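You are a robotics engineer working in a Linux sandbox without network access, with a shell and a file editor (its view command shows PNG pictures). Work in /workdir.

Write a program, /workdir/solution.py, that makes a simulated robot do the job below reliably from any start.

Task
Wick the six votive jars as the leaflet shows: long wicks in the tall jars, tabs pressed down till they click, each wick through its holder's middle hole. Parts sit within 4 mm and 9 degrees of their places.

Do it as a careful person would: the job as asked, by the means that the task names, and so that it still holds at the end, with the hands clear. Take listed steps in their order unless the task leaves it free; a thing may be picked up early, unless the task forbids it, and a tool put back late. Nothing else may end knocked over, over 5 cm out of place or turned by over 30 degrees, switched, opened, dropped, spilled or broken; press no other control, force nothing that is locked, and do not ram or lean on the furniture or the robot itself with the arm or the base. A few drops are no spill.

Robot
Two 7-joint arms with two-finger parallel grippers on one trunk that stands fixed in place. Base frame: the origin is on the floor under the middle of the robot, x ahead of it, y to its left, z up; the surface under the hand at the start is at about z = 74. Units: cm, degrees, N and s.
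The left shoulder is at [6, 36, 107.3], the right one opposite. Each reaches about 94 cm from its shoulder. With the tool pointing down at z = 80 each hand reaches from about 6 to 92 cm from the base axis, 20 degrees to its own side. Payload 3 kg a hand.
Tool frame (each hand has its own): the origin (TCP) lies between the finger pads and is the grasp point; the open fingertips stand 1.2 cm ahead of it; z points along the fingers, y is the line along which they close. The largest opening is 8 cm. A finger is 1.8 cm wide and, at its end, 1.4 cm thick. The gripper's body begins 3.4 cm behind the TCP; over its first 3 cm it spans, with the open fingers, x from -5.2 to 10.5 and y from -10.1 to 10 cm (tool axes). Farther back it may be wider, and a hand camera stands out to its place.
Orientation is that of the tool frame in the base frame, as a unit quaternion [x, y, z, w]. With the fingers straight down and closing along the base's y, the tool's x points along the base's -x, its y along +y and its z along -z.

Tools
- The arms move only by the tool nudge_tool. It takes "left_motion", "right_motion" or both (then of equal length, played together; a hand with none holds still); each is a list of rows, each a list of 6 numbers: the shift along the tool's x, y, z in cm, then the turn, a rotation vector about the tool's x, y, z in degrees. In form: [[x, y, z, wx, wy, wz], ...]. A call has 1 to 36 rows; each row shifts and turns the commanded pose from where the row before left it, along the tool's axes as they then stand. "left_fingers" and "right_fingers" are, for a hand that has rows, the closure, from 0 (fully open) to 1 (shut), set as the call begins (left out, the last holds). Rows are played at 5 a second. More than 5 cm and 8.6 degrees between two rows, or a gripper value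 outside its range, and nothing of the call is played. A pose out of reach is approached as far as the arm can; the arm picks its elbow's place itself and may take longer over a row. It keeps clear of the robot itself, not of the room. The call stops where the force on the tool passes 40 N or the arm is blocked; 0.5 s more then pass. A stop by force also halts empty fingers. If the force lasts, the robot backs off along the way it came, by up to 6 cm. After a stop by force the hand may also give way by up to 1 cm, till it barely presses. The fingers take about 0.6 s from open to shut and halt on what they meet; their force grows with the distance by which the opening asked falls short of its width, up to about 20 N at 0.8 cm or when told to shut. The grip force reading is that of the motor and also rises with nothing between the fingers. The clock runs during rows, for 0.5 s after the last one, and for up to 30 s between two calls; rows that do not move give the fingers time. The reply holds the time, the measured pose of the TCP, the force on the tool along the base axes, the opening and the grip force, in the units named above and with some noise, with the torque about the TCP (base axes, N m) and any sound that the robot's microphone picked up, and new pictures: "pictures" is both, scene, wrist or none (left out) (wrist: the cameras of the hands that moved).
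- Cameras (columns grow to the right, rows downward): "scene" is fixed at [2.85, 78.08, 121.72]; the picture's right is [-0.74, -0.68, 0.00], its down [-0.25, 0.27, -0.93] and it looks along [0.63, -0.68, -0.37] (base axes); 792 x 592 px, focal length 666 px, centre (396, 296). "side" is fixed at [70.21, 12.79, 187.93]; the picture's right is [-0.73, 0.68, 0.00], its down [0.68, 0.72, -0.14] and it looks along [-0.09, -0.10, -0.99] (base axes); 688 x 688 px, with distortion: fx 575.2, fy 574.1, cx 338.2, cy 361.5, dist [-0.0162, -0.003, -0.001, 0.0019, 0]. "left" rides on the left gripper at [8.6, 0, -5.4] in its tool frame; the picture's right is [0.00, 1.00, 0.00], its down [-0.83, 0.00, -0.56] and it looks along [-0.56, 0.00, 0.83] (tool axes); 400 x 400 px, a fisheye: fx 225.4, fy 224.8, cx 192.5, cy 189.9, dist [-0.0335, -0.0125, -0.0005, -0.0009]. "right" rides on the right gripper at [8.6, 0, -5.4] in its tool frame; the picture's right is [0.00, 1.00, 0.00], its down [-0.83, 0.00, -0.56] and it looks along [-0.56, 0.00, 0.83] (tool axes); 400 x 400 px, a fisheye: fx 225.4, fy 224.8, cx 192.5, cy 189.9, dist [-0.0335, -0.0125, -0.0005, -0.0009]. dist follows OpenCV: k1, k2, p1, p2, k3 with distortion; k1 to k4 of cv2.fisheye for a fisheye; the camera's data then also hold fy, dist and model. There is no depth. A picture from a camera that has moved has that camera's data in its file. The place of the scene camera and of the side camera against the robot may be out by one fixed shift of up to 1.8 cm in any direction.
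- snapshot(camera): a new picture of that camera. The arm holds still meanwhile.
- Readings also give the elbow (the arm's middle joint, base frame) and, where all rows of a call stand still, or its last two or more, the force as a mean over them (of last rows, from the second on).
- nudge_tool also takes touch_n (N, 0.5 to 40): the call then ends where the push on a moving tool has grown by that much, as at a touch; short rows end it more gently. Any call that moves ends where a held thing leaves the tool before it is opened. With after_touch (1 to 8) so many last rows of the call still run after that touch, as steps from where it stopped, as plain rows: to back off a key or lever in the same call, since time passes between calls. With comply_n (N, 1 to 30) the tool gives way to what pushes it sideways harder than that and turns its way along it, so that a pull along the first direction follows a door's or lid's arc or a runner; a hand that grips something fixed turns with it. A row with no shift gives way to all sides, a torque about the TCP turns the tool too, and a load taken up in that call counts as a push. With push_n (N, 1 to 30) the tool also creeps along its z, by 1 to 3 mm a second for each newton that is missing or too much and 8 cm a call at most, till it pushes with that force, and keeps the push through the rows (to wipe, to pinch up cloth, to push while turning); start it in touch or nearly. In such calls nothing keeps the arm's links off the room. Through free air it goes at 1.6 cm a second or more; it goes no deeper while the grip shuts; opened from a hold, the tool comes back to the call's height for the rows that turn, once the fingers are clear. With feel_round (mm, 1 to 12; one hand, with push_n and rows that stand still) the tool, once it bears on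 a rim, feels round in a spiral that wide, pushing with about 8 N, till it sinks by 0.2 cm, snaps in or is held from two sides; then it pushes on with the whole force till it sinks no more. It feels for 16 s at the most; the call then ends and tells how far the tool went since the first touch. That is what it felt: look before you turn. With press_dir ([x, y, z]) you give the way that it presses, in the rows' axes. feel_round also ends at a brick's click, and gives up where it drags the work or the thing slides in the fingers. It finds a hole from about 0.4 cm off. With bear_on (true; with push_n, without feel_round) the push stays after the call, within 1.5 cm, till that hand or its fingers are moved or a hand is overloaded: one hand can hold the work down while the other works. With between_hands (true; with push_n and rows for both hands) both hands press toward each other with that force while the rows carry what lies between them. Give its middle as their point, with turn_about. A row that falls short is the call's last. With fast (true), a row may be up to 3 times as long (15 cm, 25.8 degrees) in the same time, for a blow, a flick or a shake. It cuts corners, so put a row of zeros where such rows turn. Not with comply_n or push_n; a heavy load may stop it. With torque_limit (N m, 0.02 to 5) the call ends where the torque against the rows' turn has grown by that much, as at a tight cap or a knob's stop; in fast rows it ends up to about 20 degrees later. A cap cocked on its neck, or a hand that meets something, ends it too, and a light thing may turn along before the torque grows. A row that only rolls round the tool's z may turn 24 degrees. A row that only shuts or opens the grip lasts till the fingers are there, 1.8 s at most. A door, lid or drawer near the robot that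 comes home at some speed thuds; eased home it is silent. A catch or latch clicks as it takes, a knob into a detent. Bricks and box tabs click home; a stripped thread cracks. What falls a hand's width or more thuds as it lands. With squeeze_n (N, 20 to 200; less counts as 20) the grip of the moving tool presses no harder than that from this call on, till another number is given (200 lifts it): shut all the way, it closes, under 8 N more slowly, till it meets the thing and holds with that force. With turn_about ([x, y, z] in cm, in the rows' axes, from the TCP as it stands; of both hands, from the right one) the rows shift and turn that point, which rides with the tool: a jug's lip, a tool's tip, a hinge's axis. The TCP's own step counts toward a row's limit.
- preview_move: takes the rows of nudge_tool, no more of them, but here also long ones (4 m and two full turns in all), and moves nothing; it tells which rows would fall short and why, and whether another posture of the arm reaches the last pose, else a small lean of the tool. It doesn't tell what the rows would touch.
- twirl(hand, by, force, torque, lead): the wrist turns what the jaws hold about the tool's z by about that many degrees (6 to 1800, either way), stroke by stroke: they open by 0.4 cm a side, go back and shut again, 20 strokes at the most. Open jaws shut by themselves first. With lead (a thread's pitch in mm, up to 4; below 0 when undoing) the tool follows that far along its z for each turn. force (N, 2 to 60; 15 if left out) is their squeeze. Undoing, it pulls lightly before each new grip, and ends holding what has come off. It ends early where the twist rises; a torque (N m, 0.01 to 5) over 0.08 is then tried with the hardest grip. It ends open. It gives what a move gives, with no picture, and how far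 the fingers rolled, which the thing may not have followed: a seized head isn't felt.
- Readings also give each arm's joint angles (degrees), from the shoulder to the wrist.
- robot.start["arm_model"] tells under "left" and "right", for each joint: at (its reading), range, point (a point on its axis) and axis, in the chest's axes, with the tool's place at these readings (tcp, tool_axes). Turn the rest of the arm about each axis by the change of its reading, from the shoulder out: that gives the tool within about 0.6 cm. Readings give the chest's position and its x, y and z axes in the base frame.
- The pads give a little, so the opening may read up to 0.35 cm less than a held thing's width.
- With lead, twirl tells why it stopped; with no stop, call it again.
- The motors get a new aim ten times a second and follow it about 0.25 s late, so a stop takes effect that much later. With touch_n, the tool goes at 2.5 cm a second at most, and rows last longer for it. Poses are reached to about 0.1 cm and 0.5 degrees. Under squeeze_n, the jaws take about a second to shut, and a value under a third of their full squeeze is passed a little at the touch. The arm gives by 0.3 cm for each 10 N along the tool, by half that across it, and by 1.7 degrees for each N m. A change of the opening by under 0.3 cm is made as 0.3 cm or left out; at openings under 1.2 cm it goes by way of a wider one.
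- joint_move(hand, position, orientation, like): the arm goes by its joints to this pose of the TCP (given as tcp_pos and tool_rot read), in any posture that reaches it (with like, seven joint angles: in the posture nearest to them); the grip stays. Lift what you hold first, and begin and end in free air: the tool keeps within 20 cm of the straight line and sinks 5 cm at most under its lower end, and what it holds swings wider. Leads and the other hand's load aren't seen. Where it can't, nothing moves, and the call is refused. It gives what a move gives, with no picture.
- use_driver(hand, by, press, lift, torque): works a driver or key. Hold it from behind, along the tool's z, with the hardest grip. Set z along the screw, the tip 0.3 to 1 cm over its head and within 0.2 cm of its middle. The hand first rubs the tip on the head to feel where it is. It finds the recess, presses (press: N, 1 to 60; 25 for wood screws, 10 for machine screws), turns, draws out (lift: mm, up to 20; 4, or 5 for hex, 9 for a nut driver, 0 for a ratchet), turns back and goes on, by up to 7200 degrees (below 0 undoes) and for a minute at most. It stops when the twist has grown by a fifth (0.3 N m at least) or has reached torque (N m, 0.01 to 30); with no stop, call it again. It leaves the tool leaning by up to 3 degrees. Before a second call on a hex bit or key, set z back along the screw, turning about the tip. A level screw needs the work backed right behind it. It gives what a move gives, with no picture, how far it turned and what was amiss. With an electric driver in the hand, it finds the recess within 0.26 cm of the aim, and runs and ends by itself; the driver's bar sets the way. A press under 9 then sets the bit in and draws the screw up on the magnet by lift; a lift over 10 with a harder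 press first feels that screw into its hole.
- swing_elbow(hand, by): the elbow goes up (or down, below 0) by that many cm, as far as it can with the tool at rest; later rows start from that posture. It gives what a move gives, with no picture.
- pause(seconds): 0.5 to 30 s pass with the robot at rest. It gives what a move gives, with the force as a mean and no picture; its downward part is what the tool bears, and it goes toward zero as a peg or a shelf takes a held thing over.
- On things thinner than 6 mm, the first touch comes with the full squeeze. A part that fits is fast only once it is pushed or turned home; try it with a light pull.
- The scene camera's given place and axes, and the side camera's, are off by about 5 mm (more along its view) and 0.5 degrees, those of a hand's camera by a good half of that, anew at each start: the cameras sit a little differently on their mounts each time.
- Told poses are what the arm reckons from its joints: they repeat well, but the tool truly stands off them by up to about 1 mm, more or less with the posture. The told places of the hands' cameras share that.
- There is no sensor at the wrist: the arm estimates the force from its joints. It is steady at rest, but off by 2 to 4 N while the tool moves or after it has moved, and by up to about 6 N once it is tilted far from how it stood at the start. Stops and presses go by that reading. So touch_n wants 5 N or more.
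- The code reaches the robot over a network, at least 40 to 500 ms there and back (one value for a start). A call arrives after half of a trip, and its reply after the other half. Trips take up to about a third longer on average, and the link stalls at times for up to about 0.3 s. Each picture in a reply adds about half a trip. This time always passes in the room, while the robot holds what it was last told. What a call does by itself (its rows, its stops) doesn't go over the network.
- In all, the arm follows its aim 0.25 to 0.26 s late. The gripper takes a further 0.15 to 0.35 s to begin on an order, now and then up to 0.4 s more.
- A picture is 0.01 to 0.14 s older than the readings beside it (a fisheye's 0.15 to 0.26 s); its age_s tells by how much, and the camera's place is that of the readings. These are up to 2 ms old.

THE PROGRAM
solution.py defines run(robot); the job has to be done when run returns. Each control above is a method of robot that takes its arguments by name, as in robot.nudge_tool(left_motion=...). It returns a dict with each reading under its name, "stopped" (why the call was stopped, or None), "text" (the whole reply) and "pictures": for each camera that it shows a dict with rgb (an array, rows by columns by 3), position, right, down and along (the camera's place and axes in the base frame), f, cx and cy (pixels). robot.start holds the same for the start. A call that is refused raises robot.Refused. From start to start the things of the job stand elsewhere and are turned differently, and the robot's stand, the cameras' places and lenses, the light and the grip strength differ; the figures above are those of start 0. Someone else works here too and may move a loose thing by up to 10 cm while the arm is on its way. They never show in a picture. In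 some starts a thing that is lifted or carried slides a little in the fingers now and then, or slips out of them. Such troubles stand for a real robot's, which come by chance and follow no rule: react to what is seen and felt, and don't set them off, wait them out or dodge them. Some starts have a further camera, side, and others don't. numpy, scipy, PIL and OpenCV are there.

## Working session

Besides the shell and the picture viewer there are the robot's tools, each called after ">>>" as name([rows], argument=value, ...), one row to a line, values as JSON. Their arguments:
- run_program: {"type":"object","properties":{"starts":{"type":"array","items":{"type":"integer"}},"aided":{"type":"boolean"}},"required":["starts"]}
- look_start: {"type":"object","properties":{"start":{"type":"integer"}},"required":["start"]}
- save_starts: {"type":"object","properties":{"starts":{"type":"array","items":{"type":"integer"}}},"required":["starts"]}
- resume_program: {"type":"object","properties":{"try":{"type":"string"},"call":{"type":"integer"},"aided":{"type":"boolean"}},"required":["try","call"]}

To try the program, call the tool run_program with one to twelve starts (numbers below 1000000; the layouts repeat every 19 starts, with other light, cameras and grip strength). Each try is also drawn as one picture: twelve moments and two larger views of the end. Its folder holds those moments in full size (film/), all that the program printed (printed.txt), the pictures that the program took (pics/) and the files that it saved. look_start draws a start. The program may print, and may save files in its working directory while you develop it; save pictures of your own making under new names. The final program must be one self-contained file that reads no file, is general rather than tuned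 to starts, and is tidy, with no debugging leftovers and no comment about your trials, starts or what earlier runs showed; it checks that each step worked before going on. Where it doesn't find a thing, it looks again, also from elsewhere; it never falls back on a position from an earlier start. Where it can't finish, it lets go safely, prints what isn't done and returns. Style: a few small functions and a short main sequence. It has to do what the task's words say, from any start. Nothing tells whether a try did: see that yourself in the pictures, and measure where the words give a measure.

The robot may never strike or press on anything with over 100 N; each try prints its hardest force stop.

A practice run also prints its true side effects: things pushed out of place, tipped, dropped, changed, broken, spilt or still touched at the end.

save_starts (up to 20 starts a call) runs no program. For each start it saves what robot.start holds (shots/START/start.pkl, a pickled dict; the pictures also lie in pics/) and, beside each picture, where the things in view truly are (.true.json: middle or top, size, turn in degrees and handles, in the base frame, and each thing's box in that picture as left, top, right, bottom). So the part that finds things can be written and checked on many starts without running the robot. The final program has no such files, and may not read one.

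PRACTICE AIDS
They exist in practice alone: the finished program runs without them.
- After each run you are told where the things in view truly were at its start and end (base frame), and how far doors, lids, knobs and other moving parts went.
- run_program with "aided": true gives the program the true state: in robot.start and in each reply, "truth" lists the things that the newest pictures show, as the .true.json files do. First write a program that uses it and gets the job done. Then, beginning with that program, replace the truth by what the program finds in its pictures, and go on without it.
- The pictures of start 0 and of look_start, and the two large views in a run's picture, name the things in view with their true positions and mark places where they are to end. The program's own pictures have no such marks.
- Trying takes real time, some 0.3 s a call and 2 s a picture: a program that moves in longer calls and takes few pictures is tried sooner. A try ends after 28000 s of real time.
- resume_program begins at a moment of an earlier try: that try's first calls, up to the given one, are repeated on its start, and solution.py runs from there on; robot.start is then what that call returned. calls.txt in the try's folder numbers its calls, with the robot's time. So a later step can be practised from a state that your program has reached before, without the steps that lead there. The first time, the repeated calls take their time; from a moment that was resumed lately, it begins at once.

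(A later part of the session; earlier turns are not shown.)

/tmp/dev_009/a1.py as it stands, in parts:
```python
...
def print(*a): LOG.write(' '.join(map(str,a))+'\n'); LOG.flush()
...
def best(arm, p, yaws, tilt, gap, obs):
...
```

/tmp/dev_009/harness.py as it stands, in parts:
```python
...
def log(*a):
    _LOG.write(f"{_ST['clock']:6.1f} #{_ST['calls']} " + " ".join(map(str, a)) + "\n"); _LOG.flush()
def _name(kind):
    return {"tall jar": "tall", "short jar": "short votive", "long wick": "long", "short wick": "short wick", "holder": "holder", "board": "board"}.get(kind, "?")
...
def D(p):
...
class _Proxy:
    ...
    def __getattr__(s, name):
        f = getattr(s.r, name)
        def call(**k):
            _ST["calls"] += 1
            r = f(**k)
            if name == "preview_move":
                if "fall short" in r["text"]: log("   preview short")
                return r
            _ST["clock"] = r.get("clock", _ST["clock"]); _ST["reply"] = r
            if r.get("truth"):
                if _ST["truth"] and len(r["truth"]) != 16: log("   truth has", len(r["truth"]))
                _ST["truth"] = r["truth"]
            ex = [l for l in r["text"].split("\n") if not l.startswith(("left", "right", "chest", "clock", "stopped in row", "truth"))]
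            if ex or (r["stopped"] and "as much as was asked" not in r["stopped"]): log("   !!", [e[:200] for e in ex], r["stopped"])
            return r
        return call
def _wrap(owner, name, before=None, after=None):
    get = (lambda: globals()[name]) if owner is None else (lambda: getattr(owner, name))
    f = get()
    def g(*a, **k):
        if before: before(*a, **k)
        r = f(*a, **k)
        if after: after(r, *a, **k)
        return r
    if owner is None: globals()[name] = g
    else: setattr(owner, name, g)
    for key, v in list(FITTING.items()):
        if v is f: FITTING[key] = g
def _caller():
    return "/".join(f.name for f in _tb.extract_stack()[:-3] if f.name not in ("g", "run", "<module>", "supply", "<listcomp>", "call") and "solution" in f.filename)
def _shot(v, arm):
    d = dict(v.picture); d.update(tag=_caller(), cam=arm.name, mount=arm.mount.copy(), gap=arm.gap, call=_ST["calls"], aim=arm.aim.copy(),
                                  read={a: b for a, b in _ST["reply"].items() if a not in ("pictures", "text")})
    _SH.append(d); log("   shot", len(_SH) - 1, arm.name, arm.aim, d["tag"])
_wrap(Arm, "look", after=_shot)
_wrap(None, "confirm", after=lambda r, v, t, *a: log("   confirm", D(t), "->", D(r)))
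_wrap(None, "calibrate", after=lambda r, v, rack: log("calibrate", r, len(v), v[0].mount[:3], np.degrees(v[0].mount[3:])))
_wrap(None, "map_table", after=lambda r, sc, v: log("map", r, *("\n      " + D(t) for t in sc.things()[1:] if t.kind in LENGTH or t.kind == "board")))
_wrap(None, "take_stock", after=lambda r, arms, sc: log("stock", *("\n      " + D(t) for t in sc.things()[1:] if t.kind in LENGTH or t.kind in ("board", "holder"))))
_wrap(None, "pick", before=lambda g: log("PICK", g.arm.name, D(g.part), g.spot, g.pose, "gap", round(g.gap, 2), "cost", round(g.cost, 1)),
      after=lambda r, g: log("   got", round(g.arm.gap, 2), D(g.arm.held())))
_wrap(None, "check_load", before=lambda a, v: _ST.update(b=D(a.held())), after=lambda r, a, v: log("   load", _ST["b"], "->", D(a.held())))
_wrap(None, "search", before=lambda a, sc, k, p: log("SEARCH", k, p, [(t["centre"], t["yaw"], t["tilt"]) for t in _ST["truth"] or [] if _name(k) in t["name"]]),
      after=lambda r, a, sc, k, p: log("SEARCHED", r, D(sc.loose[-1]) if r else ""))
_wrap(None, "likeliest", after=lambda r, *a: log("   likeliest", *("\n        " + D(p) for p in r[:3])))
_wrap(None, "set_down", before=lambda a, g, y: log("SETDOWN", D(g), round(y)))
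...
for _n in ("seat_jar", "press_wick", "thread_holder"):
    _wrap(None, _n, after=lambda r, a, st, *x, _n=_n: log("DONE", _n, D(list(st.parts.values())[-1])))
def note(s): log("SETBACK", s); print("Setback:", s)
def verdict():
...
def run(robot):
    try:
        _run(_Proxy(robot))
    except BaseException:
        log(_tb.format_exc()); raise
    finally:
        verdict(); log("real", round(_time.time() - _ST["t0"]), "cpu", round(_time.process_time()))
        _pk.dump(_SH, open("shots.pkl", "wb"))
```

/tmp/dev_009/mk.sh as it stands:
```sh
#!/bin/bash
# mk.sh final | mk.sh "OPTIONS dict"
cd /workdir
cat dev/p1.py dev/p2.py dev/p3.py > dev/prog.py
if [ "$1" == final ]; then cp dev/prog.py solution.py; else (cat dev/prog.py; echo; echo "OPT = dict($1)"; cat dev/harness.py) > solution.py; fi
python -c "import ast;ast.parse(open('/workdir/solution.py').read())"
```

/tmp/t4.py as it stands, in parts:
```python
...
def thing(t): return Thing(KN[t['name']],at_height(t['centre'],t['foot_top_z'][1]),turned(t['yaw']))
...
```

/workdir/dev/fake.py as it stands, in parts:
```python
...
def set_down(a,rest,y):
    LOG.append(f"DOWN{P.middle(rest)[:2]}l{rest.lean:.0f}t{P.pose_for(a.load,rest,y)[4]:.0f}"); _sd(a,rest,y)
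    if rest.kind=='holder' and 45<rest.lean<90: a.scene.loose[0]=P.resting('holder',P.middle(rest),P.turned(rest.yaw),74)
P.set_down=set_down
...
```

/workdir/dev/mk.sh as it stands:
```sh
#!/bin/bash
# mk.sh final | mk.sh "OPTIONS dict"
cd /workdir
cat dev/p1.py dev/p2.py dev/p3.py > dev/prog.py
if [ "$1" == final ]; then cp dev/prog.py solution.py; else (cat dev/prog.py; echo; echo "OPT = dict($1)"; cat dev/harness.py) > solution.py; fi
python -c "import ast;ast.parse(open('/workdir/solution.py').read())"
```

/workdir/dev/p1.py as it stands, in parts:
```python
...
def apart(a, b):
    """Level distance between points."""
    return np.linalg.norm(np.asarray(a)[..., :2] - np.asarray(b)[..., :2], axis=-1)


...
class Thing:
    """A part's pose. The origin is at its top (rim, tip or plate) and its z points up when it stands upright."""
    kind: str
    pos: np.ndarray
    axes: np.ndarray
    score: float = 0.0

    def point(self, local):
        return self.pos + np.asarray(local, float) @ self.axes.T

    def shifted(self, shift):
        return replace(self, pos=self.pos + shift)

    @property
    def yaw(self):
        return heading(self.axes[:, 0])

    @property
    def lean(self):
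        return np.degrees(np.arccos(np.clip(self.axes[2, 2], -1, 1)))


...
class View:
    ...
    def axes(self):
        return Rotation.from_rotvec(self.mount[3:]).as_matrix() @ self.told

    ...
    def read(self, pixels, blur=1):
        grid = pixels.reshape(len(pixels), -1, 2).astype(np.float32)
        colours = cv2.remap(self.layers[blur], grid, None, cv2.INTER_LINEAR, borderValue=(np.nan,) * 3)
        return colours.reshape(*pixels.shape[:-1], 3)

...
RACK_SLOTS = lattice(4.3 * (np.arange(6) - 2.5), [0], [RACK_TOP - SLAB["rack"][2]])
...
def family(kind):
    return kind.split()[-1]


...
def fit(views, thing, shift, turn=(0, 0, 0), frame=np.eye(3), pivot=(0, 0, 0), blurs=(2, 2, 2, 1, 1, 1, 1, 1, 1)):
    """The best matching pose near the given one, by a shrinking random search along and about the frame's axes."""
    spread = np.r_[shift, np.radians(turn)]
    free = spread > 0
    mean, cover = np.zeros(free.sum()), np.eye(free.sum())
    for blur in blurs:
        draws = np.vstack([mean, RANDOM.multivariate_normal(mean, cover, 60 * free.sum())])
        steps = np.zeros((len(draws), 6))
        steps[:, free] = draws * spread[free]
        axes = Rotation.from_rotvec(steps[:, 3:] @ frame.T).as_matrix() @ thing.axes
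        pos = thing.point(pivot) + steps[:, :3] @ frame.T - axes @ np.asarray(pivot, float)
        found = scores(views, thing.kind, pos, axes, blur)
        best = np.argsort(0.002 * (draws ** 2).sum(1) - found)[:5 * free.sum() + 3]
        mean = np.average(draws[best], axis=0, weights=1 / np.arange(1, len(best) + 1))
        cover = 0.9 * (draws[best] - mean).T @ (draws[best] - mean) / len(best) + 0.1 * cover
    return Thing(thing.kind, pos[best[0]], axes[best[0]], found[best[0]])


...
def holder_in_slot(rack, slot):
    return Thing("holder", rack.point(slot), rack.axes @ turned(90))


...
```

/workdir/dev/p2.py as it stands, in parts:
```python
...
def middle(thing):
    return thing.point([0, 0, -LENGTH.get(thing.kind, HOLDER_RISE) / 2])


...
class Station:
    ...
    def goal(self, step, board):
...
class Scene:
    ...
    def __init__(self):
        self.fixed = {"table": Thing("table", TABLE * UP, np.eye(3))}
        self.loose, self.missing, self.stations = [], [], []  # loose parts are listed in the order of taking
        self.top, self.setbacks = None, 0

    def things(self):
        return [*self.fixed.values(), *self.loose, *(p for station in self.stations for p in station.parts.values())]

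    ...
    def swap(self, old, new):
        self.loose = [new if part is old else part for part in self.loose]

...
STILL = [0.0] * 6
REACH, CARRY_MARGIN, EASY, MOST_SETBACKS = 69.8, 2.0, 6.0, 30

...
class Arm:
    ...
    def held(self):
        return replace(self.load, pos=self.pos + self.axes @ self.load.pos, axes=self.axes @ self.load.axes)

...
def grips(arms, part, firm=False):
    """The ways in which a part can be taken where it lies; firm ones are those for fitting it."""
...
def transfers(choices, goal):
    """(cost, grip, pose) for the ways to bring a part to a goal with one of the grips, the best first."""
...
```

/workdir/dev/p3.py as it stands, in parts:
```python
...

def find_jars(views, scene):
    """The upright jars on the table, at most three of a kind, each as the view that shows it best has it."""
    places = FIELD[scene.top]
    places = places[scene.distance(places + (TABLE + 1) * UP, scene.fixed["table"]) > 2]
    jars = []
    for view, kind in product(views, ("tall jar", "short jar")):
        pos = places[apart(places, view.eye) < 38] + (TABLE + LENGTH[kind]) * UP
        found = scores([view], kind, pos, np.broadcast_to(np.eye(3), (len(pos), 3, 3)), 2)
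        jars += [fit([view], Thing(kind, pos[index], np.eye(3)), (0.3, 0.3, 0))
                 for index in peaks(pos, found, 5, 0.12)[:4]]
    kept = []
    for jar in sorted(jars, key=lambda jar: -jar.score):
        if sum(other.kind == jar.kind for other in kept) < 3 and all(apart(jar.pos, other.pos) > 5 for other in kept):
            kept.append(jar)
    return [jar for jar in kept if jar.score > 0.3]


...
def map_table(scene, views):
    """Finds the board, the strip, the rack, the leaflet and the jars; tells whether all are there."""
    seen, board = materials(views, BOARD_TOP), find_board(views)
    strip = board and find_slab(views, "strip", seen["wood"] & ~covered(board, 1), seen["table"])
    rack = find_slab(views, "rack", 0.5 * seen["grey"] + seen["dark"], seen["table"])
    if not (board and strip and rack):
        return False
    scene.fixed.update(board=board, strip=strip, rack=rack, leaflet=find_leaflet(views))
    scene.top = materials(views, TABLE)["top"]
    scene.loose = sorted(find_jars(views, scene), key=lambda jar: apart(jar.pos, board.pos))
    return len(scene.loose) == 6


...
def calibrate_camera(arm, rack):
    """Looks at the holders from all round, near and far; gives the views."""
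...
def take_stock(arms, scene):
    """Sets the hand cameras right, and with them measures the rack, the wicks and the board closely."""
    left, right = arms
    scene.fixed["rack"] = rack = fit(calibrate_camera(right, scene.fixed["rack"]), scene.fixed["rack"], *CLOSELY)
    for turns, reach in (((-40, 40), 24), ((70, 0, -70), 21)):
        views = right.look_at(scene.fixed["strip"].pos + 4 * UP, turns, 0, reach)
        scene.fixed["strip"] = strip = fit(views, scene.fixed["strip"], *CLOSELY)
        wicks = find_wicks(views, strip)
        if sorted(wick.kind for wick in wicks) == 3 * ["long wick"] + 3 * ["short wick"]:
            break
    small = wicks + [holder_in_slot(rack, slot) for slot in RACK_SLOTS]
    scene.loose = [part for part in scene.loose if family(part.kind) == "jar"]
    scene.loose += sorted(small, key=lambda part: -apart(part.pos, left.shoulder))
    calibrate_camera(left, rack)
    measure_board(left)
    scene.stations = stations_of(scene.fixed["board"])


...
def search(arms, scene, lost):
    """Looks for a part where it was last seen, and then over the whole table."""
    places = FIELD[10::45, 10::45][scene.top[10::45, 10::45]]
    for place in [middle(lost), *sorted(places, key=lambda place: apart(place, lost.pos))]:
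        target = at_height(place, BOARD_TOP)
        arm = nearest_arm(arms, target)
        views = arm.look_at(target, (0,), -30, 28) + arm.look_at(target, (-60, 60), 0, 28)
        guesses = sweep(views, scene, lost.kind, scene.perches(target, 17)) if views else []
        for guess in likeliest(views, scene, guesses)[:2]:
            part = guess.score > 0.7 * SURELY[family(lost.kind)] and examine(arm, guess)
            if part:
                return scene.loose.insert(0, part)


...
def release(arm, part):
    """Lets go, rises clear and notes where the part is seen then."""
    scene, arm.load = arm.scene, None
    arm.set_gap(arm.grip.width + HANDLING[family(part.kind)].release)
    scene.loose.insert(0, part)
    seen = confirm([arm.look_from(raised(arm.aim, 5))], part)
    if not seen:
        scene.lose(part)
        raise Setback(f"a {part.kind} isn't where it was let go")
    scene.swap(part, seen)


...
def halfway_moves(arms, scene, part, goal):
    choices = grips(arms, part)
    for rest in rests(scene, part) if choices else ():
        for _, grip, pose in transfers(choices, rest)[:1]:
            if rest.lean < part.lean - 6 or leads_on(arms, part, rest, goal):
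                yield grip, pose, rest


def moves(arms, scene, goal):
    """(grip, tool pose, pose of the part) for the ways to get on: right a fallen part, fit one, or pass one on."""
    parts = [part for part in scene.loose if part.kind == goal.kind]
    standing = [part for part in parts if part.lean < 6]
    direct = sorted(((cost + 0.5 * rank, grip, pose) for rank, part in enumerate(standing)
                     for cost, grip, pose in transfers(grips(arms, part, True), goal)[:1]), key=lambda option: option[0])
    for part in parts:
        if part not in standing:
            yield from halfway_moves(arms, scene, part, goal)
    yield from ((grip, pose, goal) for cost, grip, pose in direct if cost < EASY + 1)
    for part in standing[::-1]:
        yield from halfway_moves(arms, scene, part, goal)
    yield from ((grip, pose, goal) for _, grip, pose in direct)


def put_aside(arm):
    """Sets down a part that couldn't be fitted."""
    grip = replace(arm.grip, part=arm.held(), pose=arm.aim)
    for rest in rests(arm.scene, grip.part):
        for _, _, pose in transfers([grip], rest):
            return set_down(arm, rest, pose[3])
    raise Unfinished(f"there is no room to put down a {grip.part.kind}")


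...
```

```bash
cd /workdir && cat > dev/ed.py <<'E'
class F:
    def __init__(s,name): s.n='/workdir/dev/'+name; s.p=open(s.n).read()
    def sub(s,a,b,n=1):
        assert s.p.count(a)==n,(s.p.count(a),a)
        s.p=s.p.replace(a,b); return s
    def span(s,a,b,new):
        i=s.p.index(a); j=s.p.index(b,i) if b else len(s.p); s.p=s.p[:i]+new+s.p[j:]; return s
    def __enter__(s): return s
    def __exit__(s,t,*a):
        if t is None: open(s.n,'w').write(s.p)
E
cd dev && python - <<'E'
from ed import F
with F('p1.py') as f:
    f.sub("    score: float = 0.0\n","    score: float = 0.0\n    stray: bool = False\n")
    f.sub("    return Thing(thing.kind, pos[best[0]], axes[best[0]], found[best[0]])","    return replace(thing, pos=pos[best[0]], axes=axes[best[0]], score=found[best[0]])")
with F('p2.py') as f:
    f.sub("  # loose parts are listed in the order of taking","")
with F('p3.py') as f:
    f.sub("sorted(find_jars(views, scene), key=lambda jar: apart(jar.pos, board.pos))","find_jars(views, scene)")
    f.span("    small = wicks +","    calibrate_camera(left",'''    scene.loose = ([part for part in scene.loose if family(part.kind) == "jar"] + wicks
                   + [holder_in_slot(rack, slot) for slot in RACK_SLOTS])
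''')
    f.sub("return scene.loose.insert(0, part)","return scene.loose.append(replace(part, stray=True))")
    f.sub("    scene.loose.insert(0, part)\n","    scene.loose.append(part)\n")
    f.sub("    scene.swap(part, seen)\n","    scene.swap(part, replace(seen, stray=True))\n")
    f.span("def moves(","def put_aside",'''def direct_moves(arms, parts, goal):
    """(cost, grip, pose) for fitting each part; strays go first, then the near jars and what is near each arm."""
    for arm in arms:
        near = goal.pos if family(goal.kind) == "jar" else arm.shoulder
        for rank, part in enumerate(sorted(parts, key=lambda part: (not part.stray, apart(part.pos, near)))):
            for cost, grip, pose in transfers(grips([arm], part, True), goal)[:1]:
                yield cost + 0.4 * rank + 0.3 * arm.side - 3 * part.stray, grip, pose


def moves(arms, scene, goal):
    """(grip, tool pose, pose of the part) for the ways to get on: right a fallen part, fit one, or pass one on."""
    parts = sorted((part for part in scene.loose if part.kind == goal.kind), key=lambda part: not part.stray)
    standing = [part for part in parts if part.lean < 6]
    for part in parts:
        if part not in standing:
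            yield from halfway_moves(arms, scene, part, goal)
    direct = sorted(direct_moves(arms, standing, goal), key=lambda option: option[0])
    yield from ((grip, pose, goal) for cost, grip, pose in direct if cost < EASY + 1)
    for part in standing:
        yield from halfway_moves(arms, scene, part, goal)
    yield from ((grip, pose, goal) for _, grip, pose in direct)


''')
with F('fake.py') as f:
    f.sub("a.scene.loose[0]=","a.scene.loose[-1]=")
with F('harness.py') as f:
    f.span("        def call(**k):","def _wrap",'''        def call(**k):
            _ST["calls"] += 1
            if _ST["calls"] > OPT.get("calls", 900) or _time.time() - _ST["t0"] > OPT.get("wall", 2100): raise KeyboardInterrupt("cap")
            m = [n for n in ("left", "right") if n + "_motion" in k]
            if name == "nudge_tool" and _ST.get("drop") is not None and "touch_n" not in k and any(any(r) for r in k[m[0] + "_motion"]):
                rows = k[m[0] + "_motion"]
                if len(rows) > _ST["drop"]:
                    n = _ST["drop"]; _ST["drop"] = None; log("   DROP")
                    if n: f(**{m[0] + "_motion": rows[:n]})
                    w = _ST["reply"][m[0] + "_gripper_width"]
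                    f(**{m[0] + "_motion": [[0] * 3 + list(_RNG.normal(0, 2, 3))] + [[0] * 6] * 3, m[0] + "_fingers": max(0, 1 - (w + 1.6) / 8)})
                    r = f(**{m[0] + "_motion": [[0, 0, -1, 0, 0, 0]] * 2 + [[0] * 6] * 3})
                    r = f(**{m[0] + "_motion": [[0] * 6] * 4, m[0] + "_fingers": 1})
                    r["stopped"] = "the held thing left the tool"; _ST["reply"] = r
                    if r.get("truth"): _ST["truth"] = r["truth"]
                    return r
                _ST["drop"] -= len(rows)
            r = f(**k)
            if name == "preview_move":
                if "fall short" in r["text"]: log("   preview short", r["text"][:400].replace("\\n", " | "))
                return r
            _ST["clock"] = r.get("clock", _ST["clock"]); _ST["reply"] = r
            if r.get("truth"):
                if _ST["truth"] and len(r["truth"]) != 16: log("   truth has", len(r["truth"]))
                _ST["truth"] = r["truth"]
            ex = [l for l in r["text"].split("\\n") if not l.startswith(("left", "right", "chest", "clock", "stopped in row", "truth", "stops so far"))]
            if "out of reach" in r["text"]: ex += [l for l in r["text"].split("\\n") if "out of reach" in l]
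            if ex or (r["stopped"] and "as much as was asked" not in r["stopped"]): log("   !!", [e[:200] for e in ex], (r["stopped"] or "")[:90])
            return r
        return call
_RNG = np.random.default_rng(int(_time.time() * 1e6) % 2 ** 31)
def _arm_drop(g):
    kind = family(g.part.kind); share = OPT.get("drops", {}).get(kind, 0)
    if not g.part.stray and g.part.lean < 6 and _RNG.random() < share and _ST.setdefault("drops", 0) < OPT.get("most", 6):
        _ST["drop"] = int(_RNG.integers(2, 9)); _ST["drops"] += 1
''')
    f.sub('''def _shot(v, arm):''','''def _shot(v, arm, *a):''')
    f.sub('_wrap(Arm, "look", after','_wrap(Arm, "look_from", after')
    f.sub('''after=lambda r, g: log("   got", round(g.arm.gap, 2), D(g.arm.held())))''','''after=lambda r, g: (log("   got", round(g.arm.gap, 2), D(g.arm.held())), _arm_drop(g)))''')
    f.span('_wrap(None, "search"','_wrap(None, "likeliest"','''_wrap(None, "search", before=lambda a, sc, p: (_ST.update(n=len(sc.loose), scene=_dump(sc, p)), log("SEARCH", p.kind, middle(p), [(t["centre"], t["yaw"], t["tilt"]) for t in _ST["truth"] or [] if _name(p.kind) in t["name"] and np.linalg.norm(t["centre"] - middle(p)) < 25])),
      after=lambda r, a, sc, p: (_ST.update(scene=None), log("SEARCHED", D(sc.loose[-1]) if len(sc.loose) > _ST["n"] else "nothing")))
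def _dump(sc, lost):
    t = lambda p: (p.kind, p.pos, p.axes)
    return dict(fixed={k: t(v) for k, v in sc.fixed.items()}, parts=[t(p) for p in sc.things()[len(sc.fixed):]], top=sc.top, lost=t(lost), id=_ST["calls"])
''')
    f.sub('aim=arm.aim.copy(),','aim=arm.aim.copy(), scene=_ST.get("scene"),')
    f.sub('''    _wrap(None, _n, after=lambda r, a, st, *x, _n=_n: log("DONE", _n, D(list(st.parts.values())[-1])))''','''    _wrap(None, _n, before=lambda a, st, y: _ST.update(drop=_ST.get("drop")), after=lambda r, a, st, *x, _n=_n: (_ST.update(drop=None), log("DONE", _n)))
_wrap(None, "measure_board", after=lambda r, a: log("board", D(a.scene.fixed["board"])))''')
    f.sub('''        log(_tb.format_exc()); raise''','''        log(_tb.format_exc()); print("CRASH", _tb.format_exc()[-300:])''')
    f.sub('''log("SETBACK", s); print("Setback:", s)''','''log("SETBACK", s); print("SB", str(s)[:28])''')
E
cd ..; dev/mk.sh final; timeout 550 python dev/fake.py
```

```text
0 left 0 14s R15>30 R15>30 R15>30 R0>45 R15>45 R15/10>45 R22>98 R22>98 R22>98 R22>98 R22>98 R22 DOWN[ 68. -10.]l0t0 L-90>-82 
1 left 0 14s L15/-10>45 R30>60 R30>45 R30>45 R30>60 R15>60 R15/20>45 R24>96 R24>96 R24>96 R24>96 R24>96 L24>-84 
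2 left 0 17s R30>45 L-30>-15 L-30>-0 R15>45 R30>60 L-45>0 R8>7 L8>7 L8>7 R8>7 R8>7 L8>7 
3 left 0 13s L15/30>-0 R15/10>30 R30/20>45 L-30/20>-15 R15/10>45 R15/10>45 R15/30>45 R11>-9 L11>-9 L11>-9 R11>-9 R11>-9 L11>-9 
4 left 0 13s L-0/10>-15 R15>30 R15>30 R15/30>45 R0>30 R15>45 R15/10>45 R18>-19 R18>-19 L18>-19 R18>-19 R18>-19 R18/30>-19 
5 left 0 17s R15>45 R30>45 R30>30 R15>60 R15>45 R15/10>45 R4>77 R4>77 R4>77 R4>77 R4>77 L4>-103 
6 left 0 23s R30>30 R30>45 L-45>-15 R15>45 R15>45 R30>60 R-1>-8 L-1>-8 L-1>-8 L-1>-8 L-1>-8 L-1>-8 
7 left 0 17s L-15/10>-30 R15>45 R15>30 R30>30 R15>45 R15>45 R15/10>30 R26>78 R26>78 R26>78 R26>78 R26>78 R26 DOWN[62. -8.]l0t0 L45>-102 
8 left 0 23s R30>45 L-30>-15 L-30>0 R15>45 R15>45 L-45>-15 R-13>-2 L-13>-2 L-13>-2 R-13>-2 R-13>-2 R-13[2] DOWN[58.  0.]l0t-0 L45/10>-2 
9 left 0 21s R30>45 R30>45 L-30>-15 R15>60 L-30/10>-15 L-30/20>0 R27>107 R27>107 L27>-73 R27>107 L27>-73 L27>-73 
10 left 0 20s L30/10>-15 R15>45 R30>45 R30/10>30 R15>45 R15/10>45 R15 DOWN[70.  0.]l0t0 L-30>-30 R-20>87 R-20>87 L-20>-93 L-20>-93 L-20>-93 L-20>-93 
11 left 0 20s R15>30 R30/10>45 L-30>-15 R15>45 R15>45 R15/20>45 R-3>-4 L-3>-4 L-3>-4 R-3>-4 R-3>-4 L-3/10>-4 
12 left 0 14s R30>45 L-15>-15 L-30>-15 L-30/10>-15 L-30/20>0 L-30/20>-0 R-17>95 L-17>-85 L-17>-85 L-17>-85 L-17>-85 L-17>-85 
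13 left 0 19s L15/10>-15 L30/10>-45 R15>45 R15/20>45 L-30/20>-15 R15/10>45 R15 DOWN[72.  4.]l0t0 L-30>-15 R15 DOWN[72.  4.]l0t0 L-30>-15 R12>96 L12>-84 L12>-84 L12>-84 L12>-84 L12/10>-84 
14 left 0 20s R30>45 R30>45 R30/10>30 R15>60 R15>45 L-30/10>-15 R-17>89 R-17>89 R-17>89 R-17>89 R-17/10[2] DOWN[66.  0.]l0t10 R45>89 L-17/-20[-3.8] DOWN[66.  0.]l0t-20 L45>-91 
15 left 0 15s L30/10>0 L-30>-30 L-30/10>-15 L-30/20>-15 R15>30 R15/10>45 R15/30>45 L0>-1 L0>-1 L-0/10>-1 R0>-1 R0/10>-1 L-0/30>-1 
16 left 0 21s R30>60 R30>45 R30>45 R15>60 R15>45 R15/10>45 R-9>93 R-9>93 R-9>93 R-9>93 R-9>93 L-9>-87 
17 left 0 17s R30>30 L-30>-15 L-30>-15 R15>45 R15>45 R15/10>45 R0>-1 R0/10>-1 L-0>-1 R0>-1 R0>-1 R0/20>-1 
18 left 0 14s L15/10>-15 L30/38 DOWN[86. 66.]l0t38 L15/30>-30 L15>-45 L30>45 L-15>-15 L-15>-15 L-30>-15 L-30>-15 L-30/10>-15 L-30/10>-15 R3>93 L3>-87 L3>-87 L3>-87 L3>-87 L3[2] DOWN[58. 46.]l0t-0 L0>-87 
```

```bash
cd /workdir/dev && python - <<'E'
from ed import F
with F('p3.py') as f:
    f.span("def direct_moves","def moves(",'''def direct_moves(arms, parts, goal):
    """(cost, grip, pose) for fitting each part; strays go first, then near jars and what lies on an arm's own side."""
    for arm in arms:
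        near = goal.pos if family(goal.kind) == "jar" else goal.pos + [-60, 100 * arm.side, 0]
        for rank, part in enumerate(sorted(parts, key=lambda part: (not part.stray, apart(part.pos, near)))):
            for cost, grip, pose in transfers(grips([arm], part, True), goal)[:1]:
                yield cost + 0.4 * rank + 0.3 * arm.side - 3 * part.stray, grip, pose


''')
    f.sub("cost < EASY + 1)","cost < EASY)")
with F('p2.py') as f:
    f.sub("69.8, 2.0, 6.0, 30","69.8, 2.0, 8.0, 30")
E
cd ..; dev/mk.sh final; (timeout 550 python dev/fake.py 0 1 2 3 4 5 6 7 8 9 > /tmp/o1 & timeout 550 python dev/fake.py 10 11 12 13 14 15 16 17 18 > /tmp/o2; wait; cat /tmp/o1 /tmp/o2 | grep -E "DOWN|WARN|SB|/3|/4|/-[2-9]|left [1-9]")
```

```text
3 left 0 15s L15/30>-0 R15/10>30 R30/20>45 L-30/20>-15 R15/10>45 R15/10>45 R15/30>45 R11>-9 L11>-9 L11>-9 R11>-9 R11>-9 L11>-9 
4 left 0 13s L-0/10>-15 R15>30 R15>30 R15/30>45 R0>30 R15>45 R15/10>45 R18>-19 R18>-19 L18>-19 R18>-19 R18>-19 L18>-19 
10 left 0 19s L30/10>-15 R15>45 R30>45 R30/10>30 R15>45 R15/10>45 R15 DOWN[70.  0.]l0t0 L-30>-30 R-20>87 R-20>87 L-20>-93 L-20>-93 L-20>-93 L-20>-93 
13 left 0 18s L15/10>-15 L30/10>-45 R15>45 R15/20>45 L-30/20>-15 R15/10>45 R15 DOWN[72.  4.]l0t0 L-30>-15 R15 DOWN[72.  4.]l0t0 L-30>-15 R12>96 L12>-84 L12>-84 L12>-84 L12>-84 L12/10>-84 
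14 left 0 20s R30>45 R30>45 R30/10>30 R15>60 R15>45 L-30/10>-15 R-17>89 R-17>89 R-17>89 R-17>89 L-17>-91 L-17/-20[-3.8] DOWN[66.  0.]l0t-20 L45>-91 
15 left 0 20s L30/10>0 L-30>-30 L-30/10>-15 L-30/20>-15 R15>30 R15/10>45 R15/30>45 L0>-1 L0>-1 L-0/10>-1 R0>-1 R0/10>-1 L-0/30>-1 
18 left 0 16s L15/10>-15 L15/38>-30 L-15>-15 L-15>-15 L-30>-15 L-30>-15 L-30/10>-15 L-30/10>-15 R3>93 L3>-87 L3>-87 L3>-87 L3>-87 L3/10>-87 
```

```bash
cd /workdir && dev/mk.sh "" && cat > dev/rep.sh <<'E'
#!/bin/bash
# rep.sh NNN : short report
for r in /workdir/runs/$1_*; do echo "== $(basename $r) $(tail -1 $r/log.txt)"; grep -E "SETBACK|SEARCH|VERDICT|Error|Interrupt|SETDOWN|preview|DROP|!!" $r/log.txt | grep -v "heard: snap" | cut -c1-${3:-210} | head -${2:-10}; done
E
chmod +x dev/rep.sh
```

```text
(no output)
```

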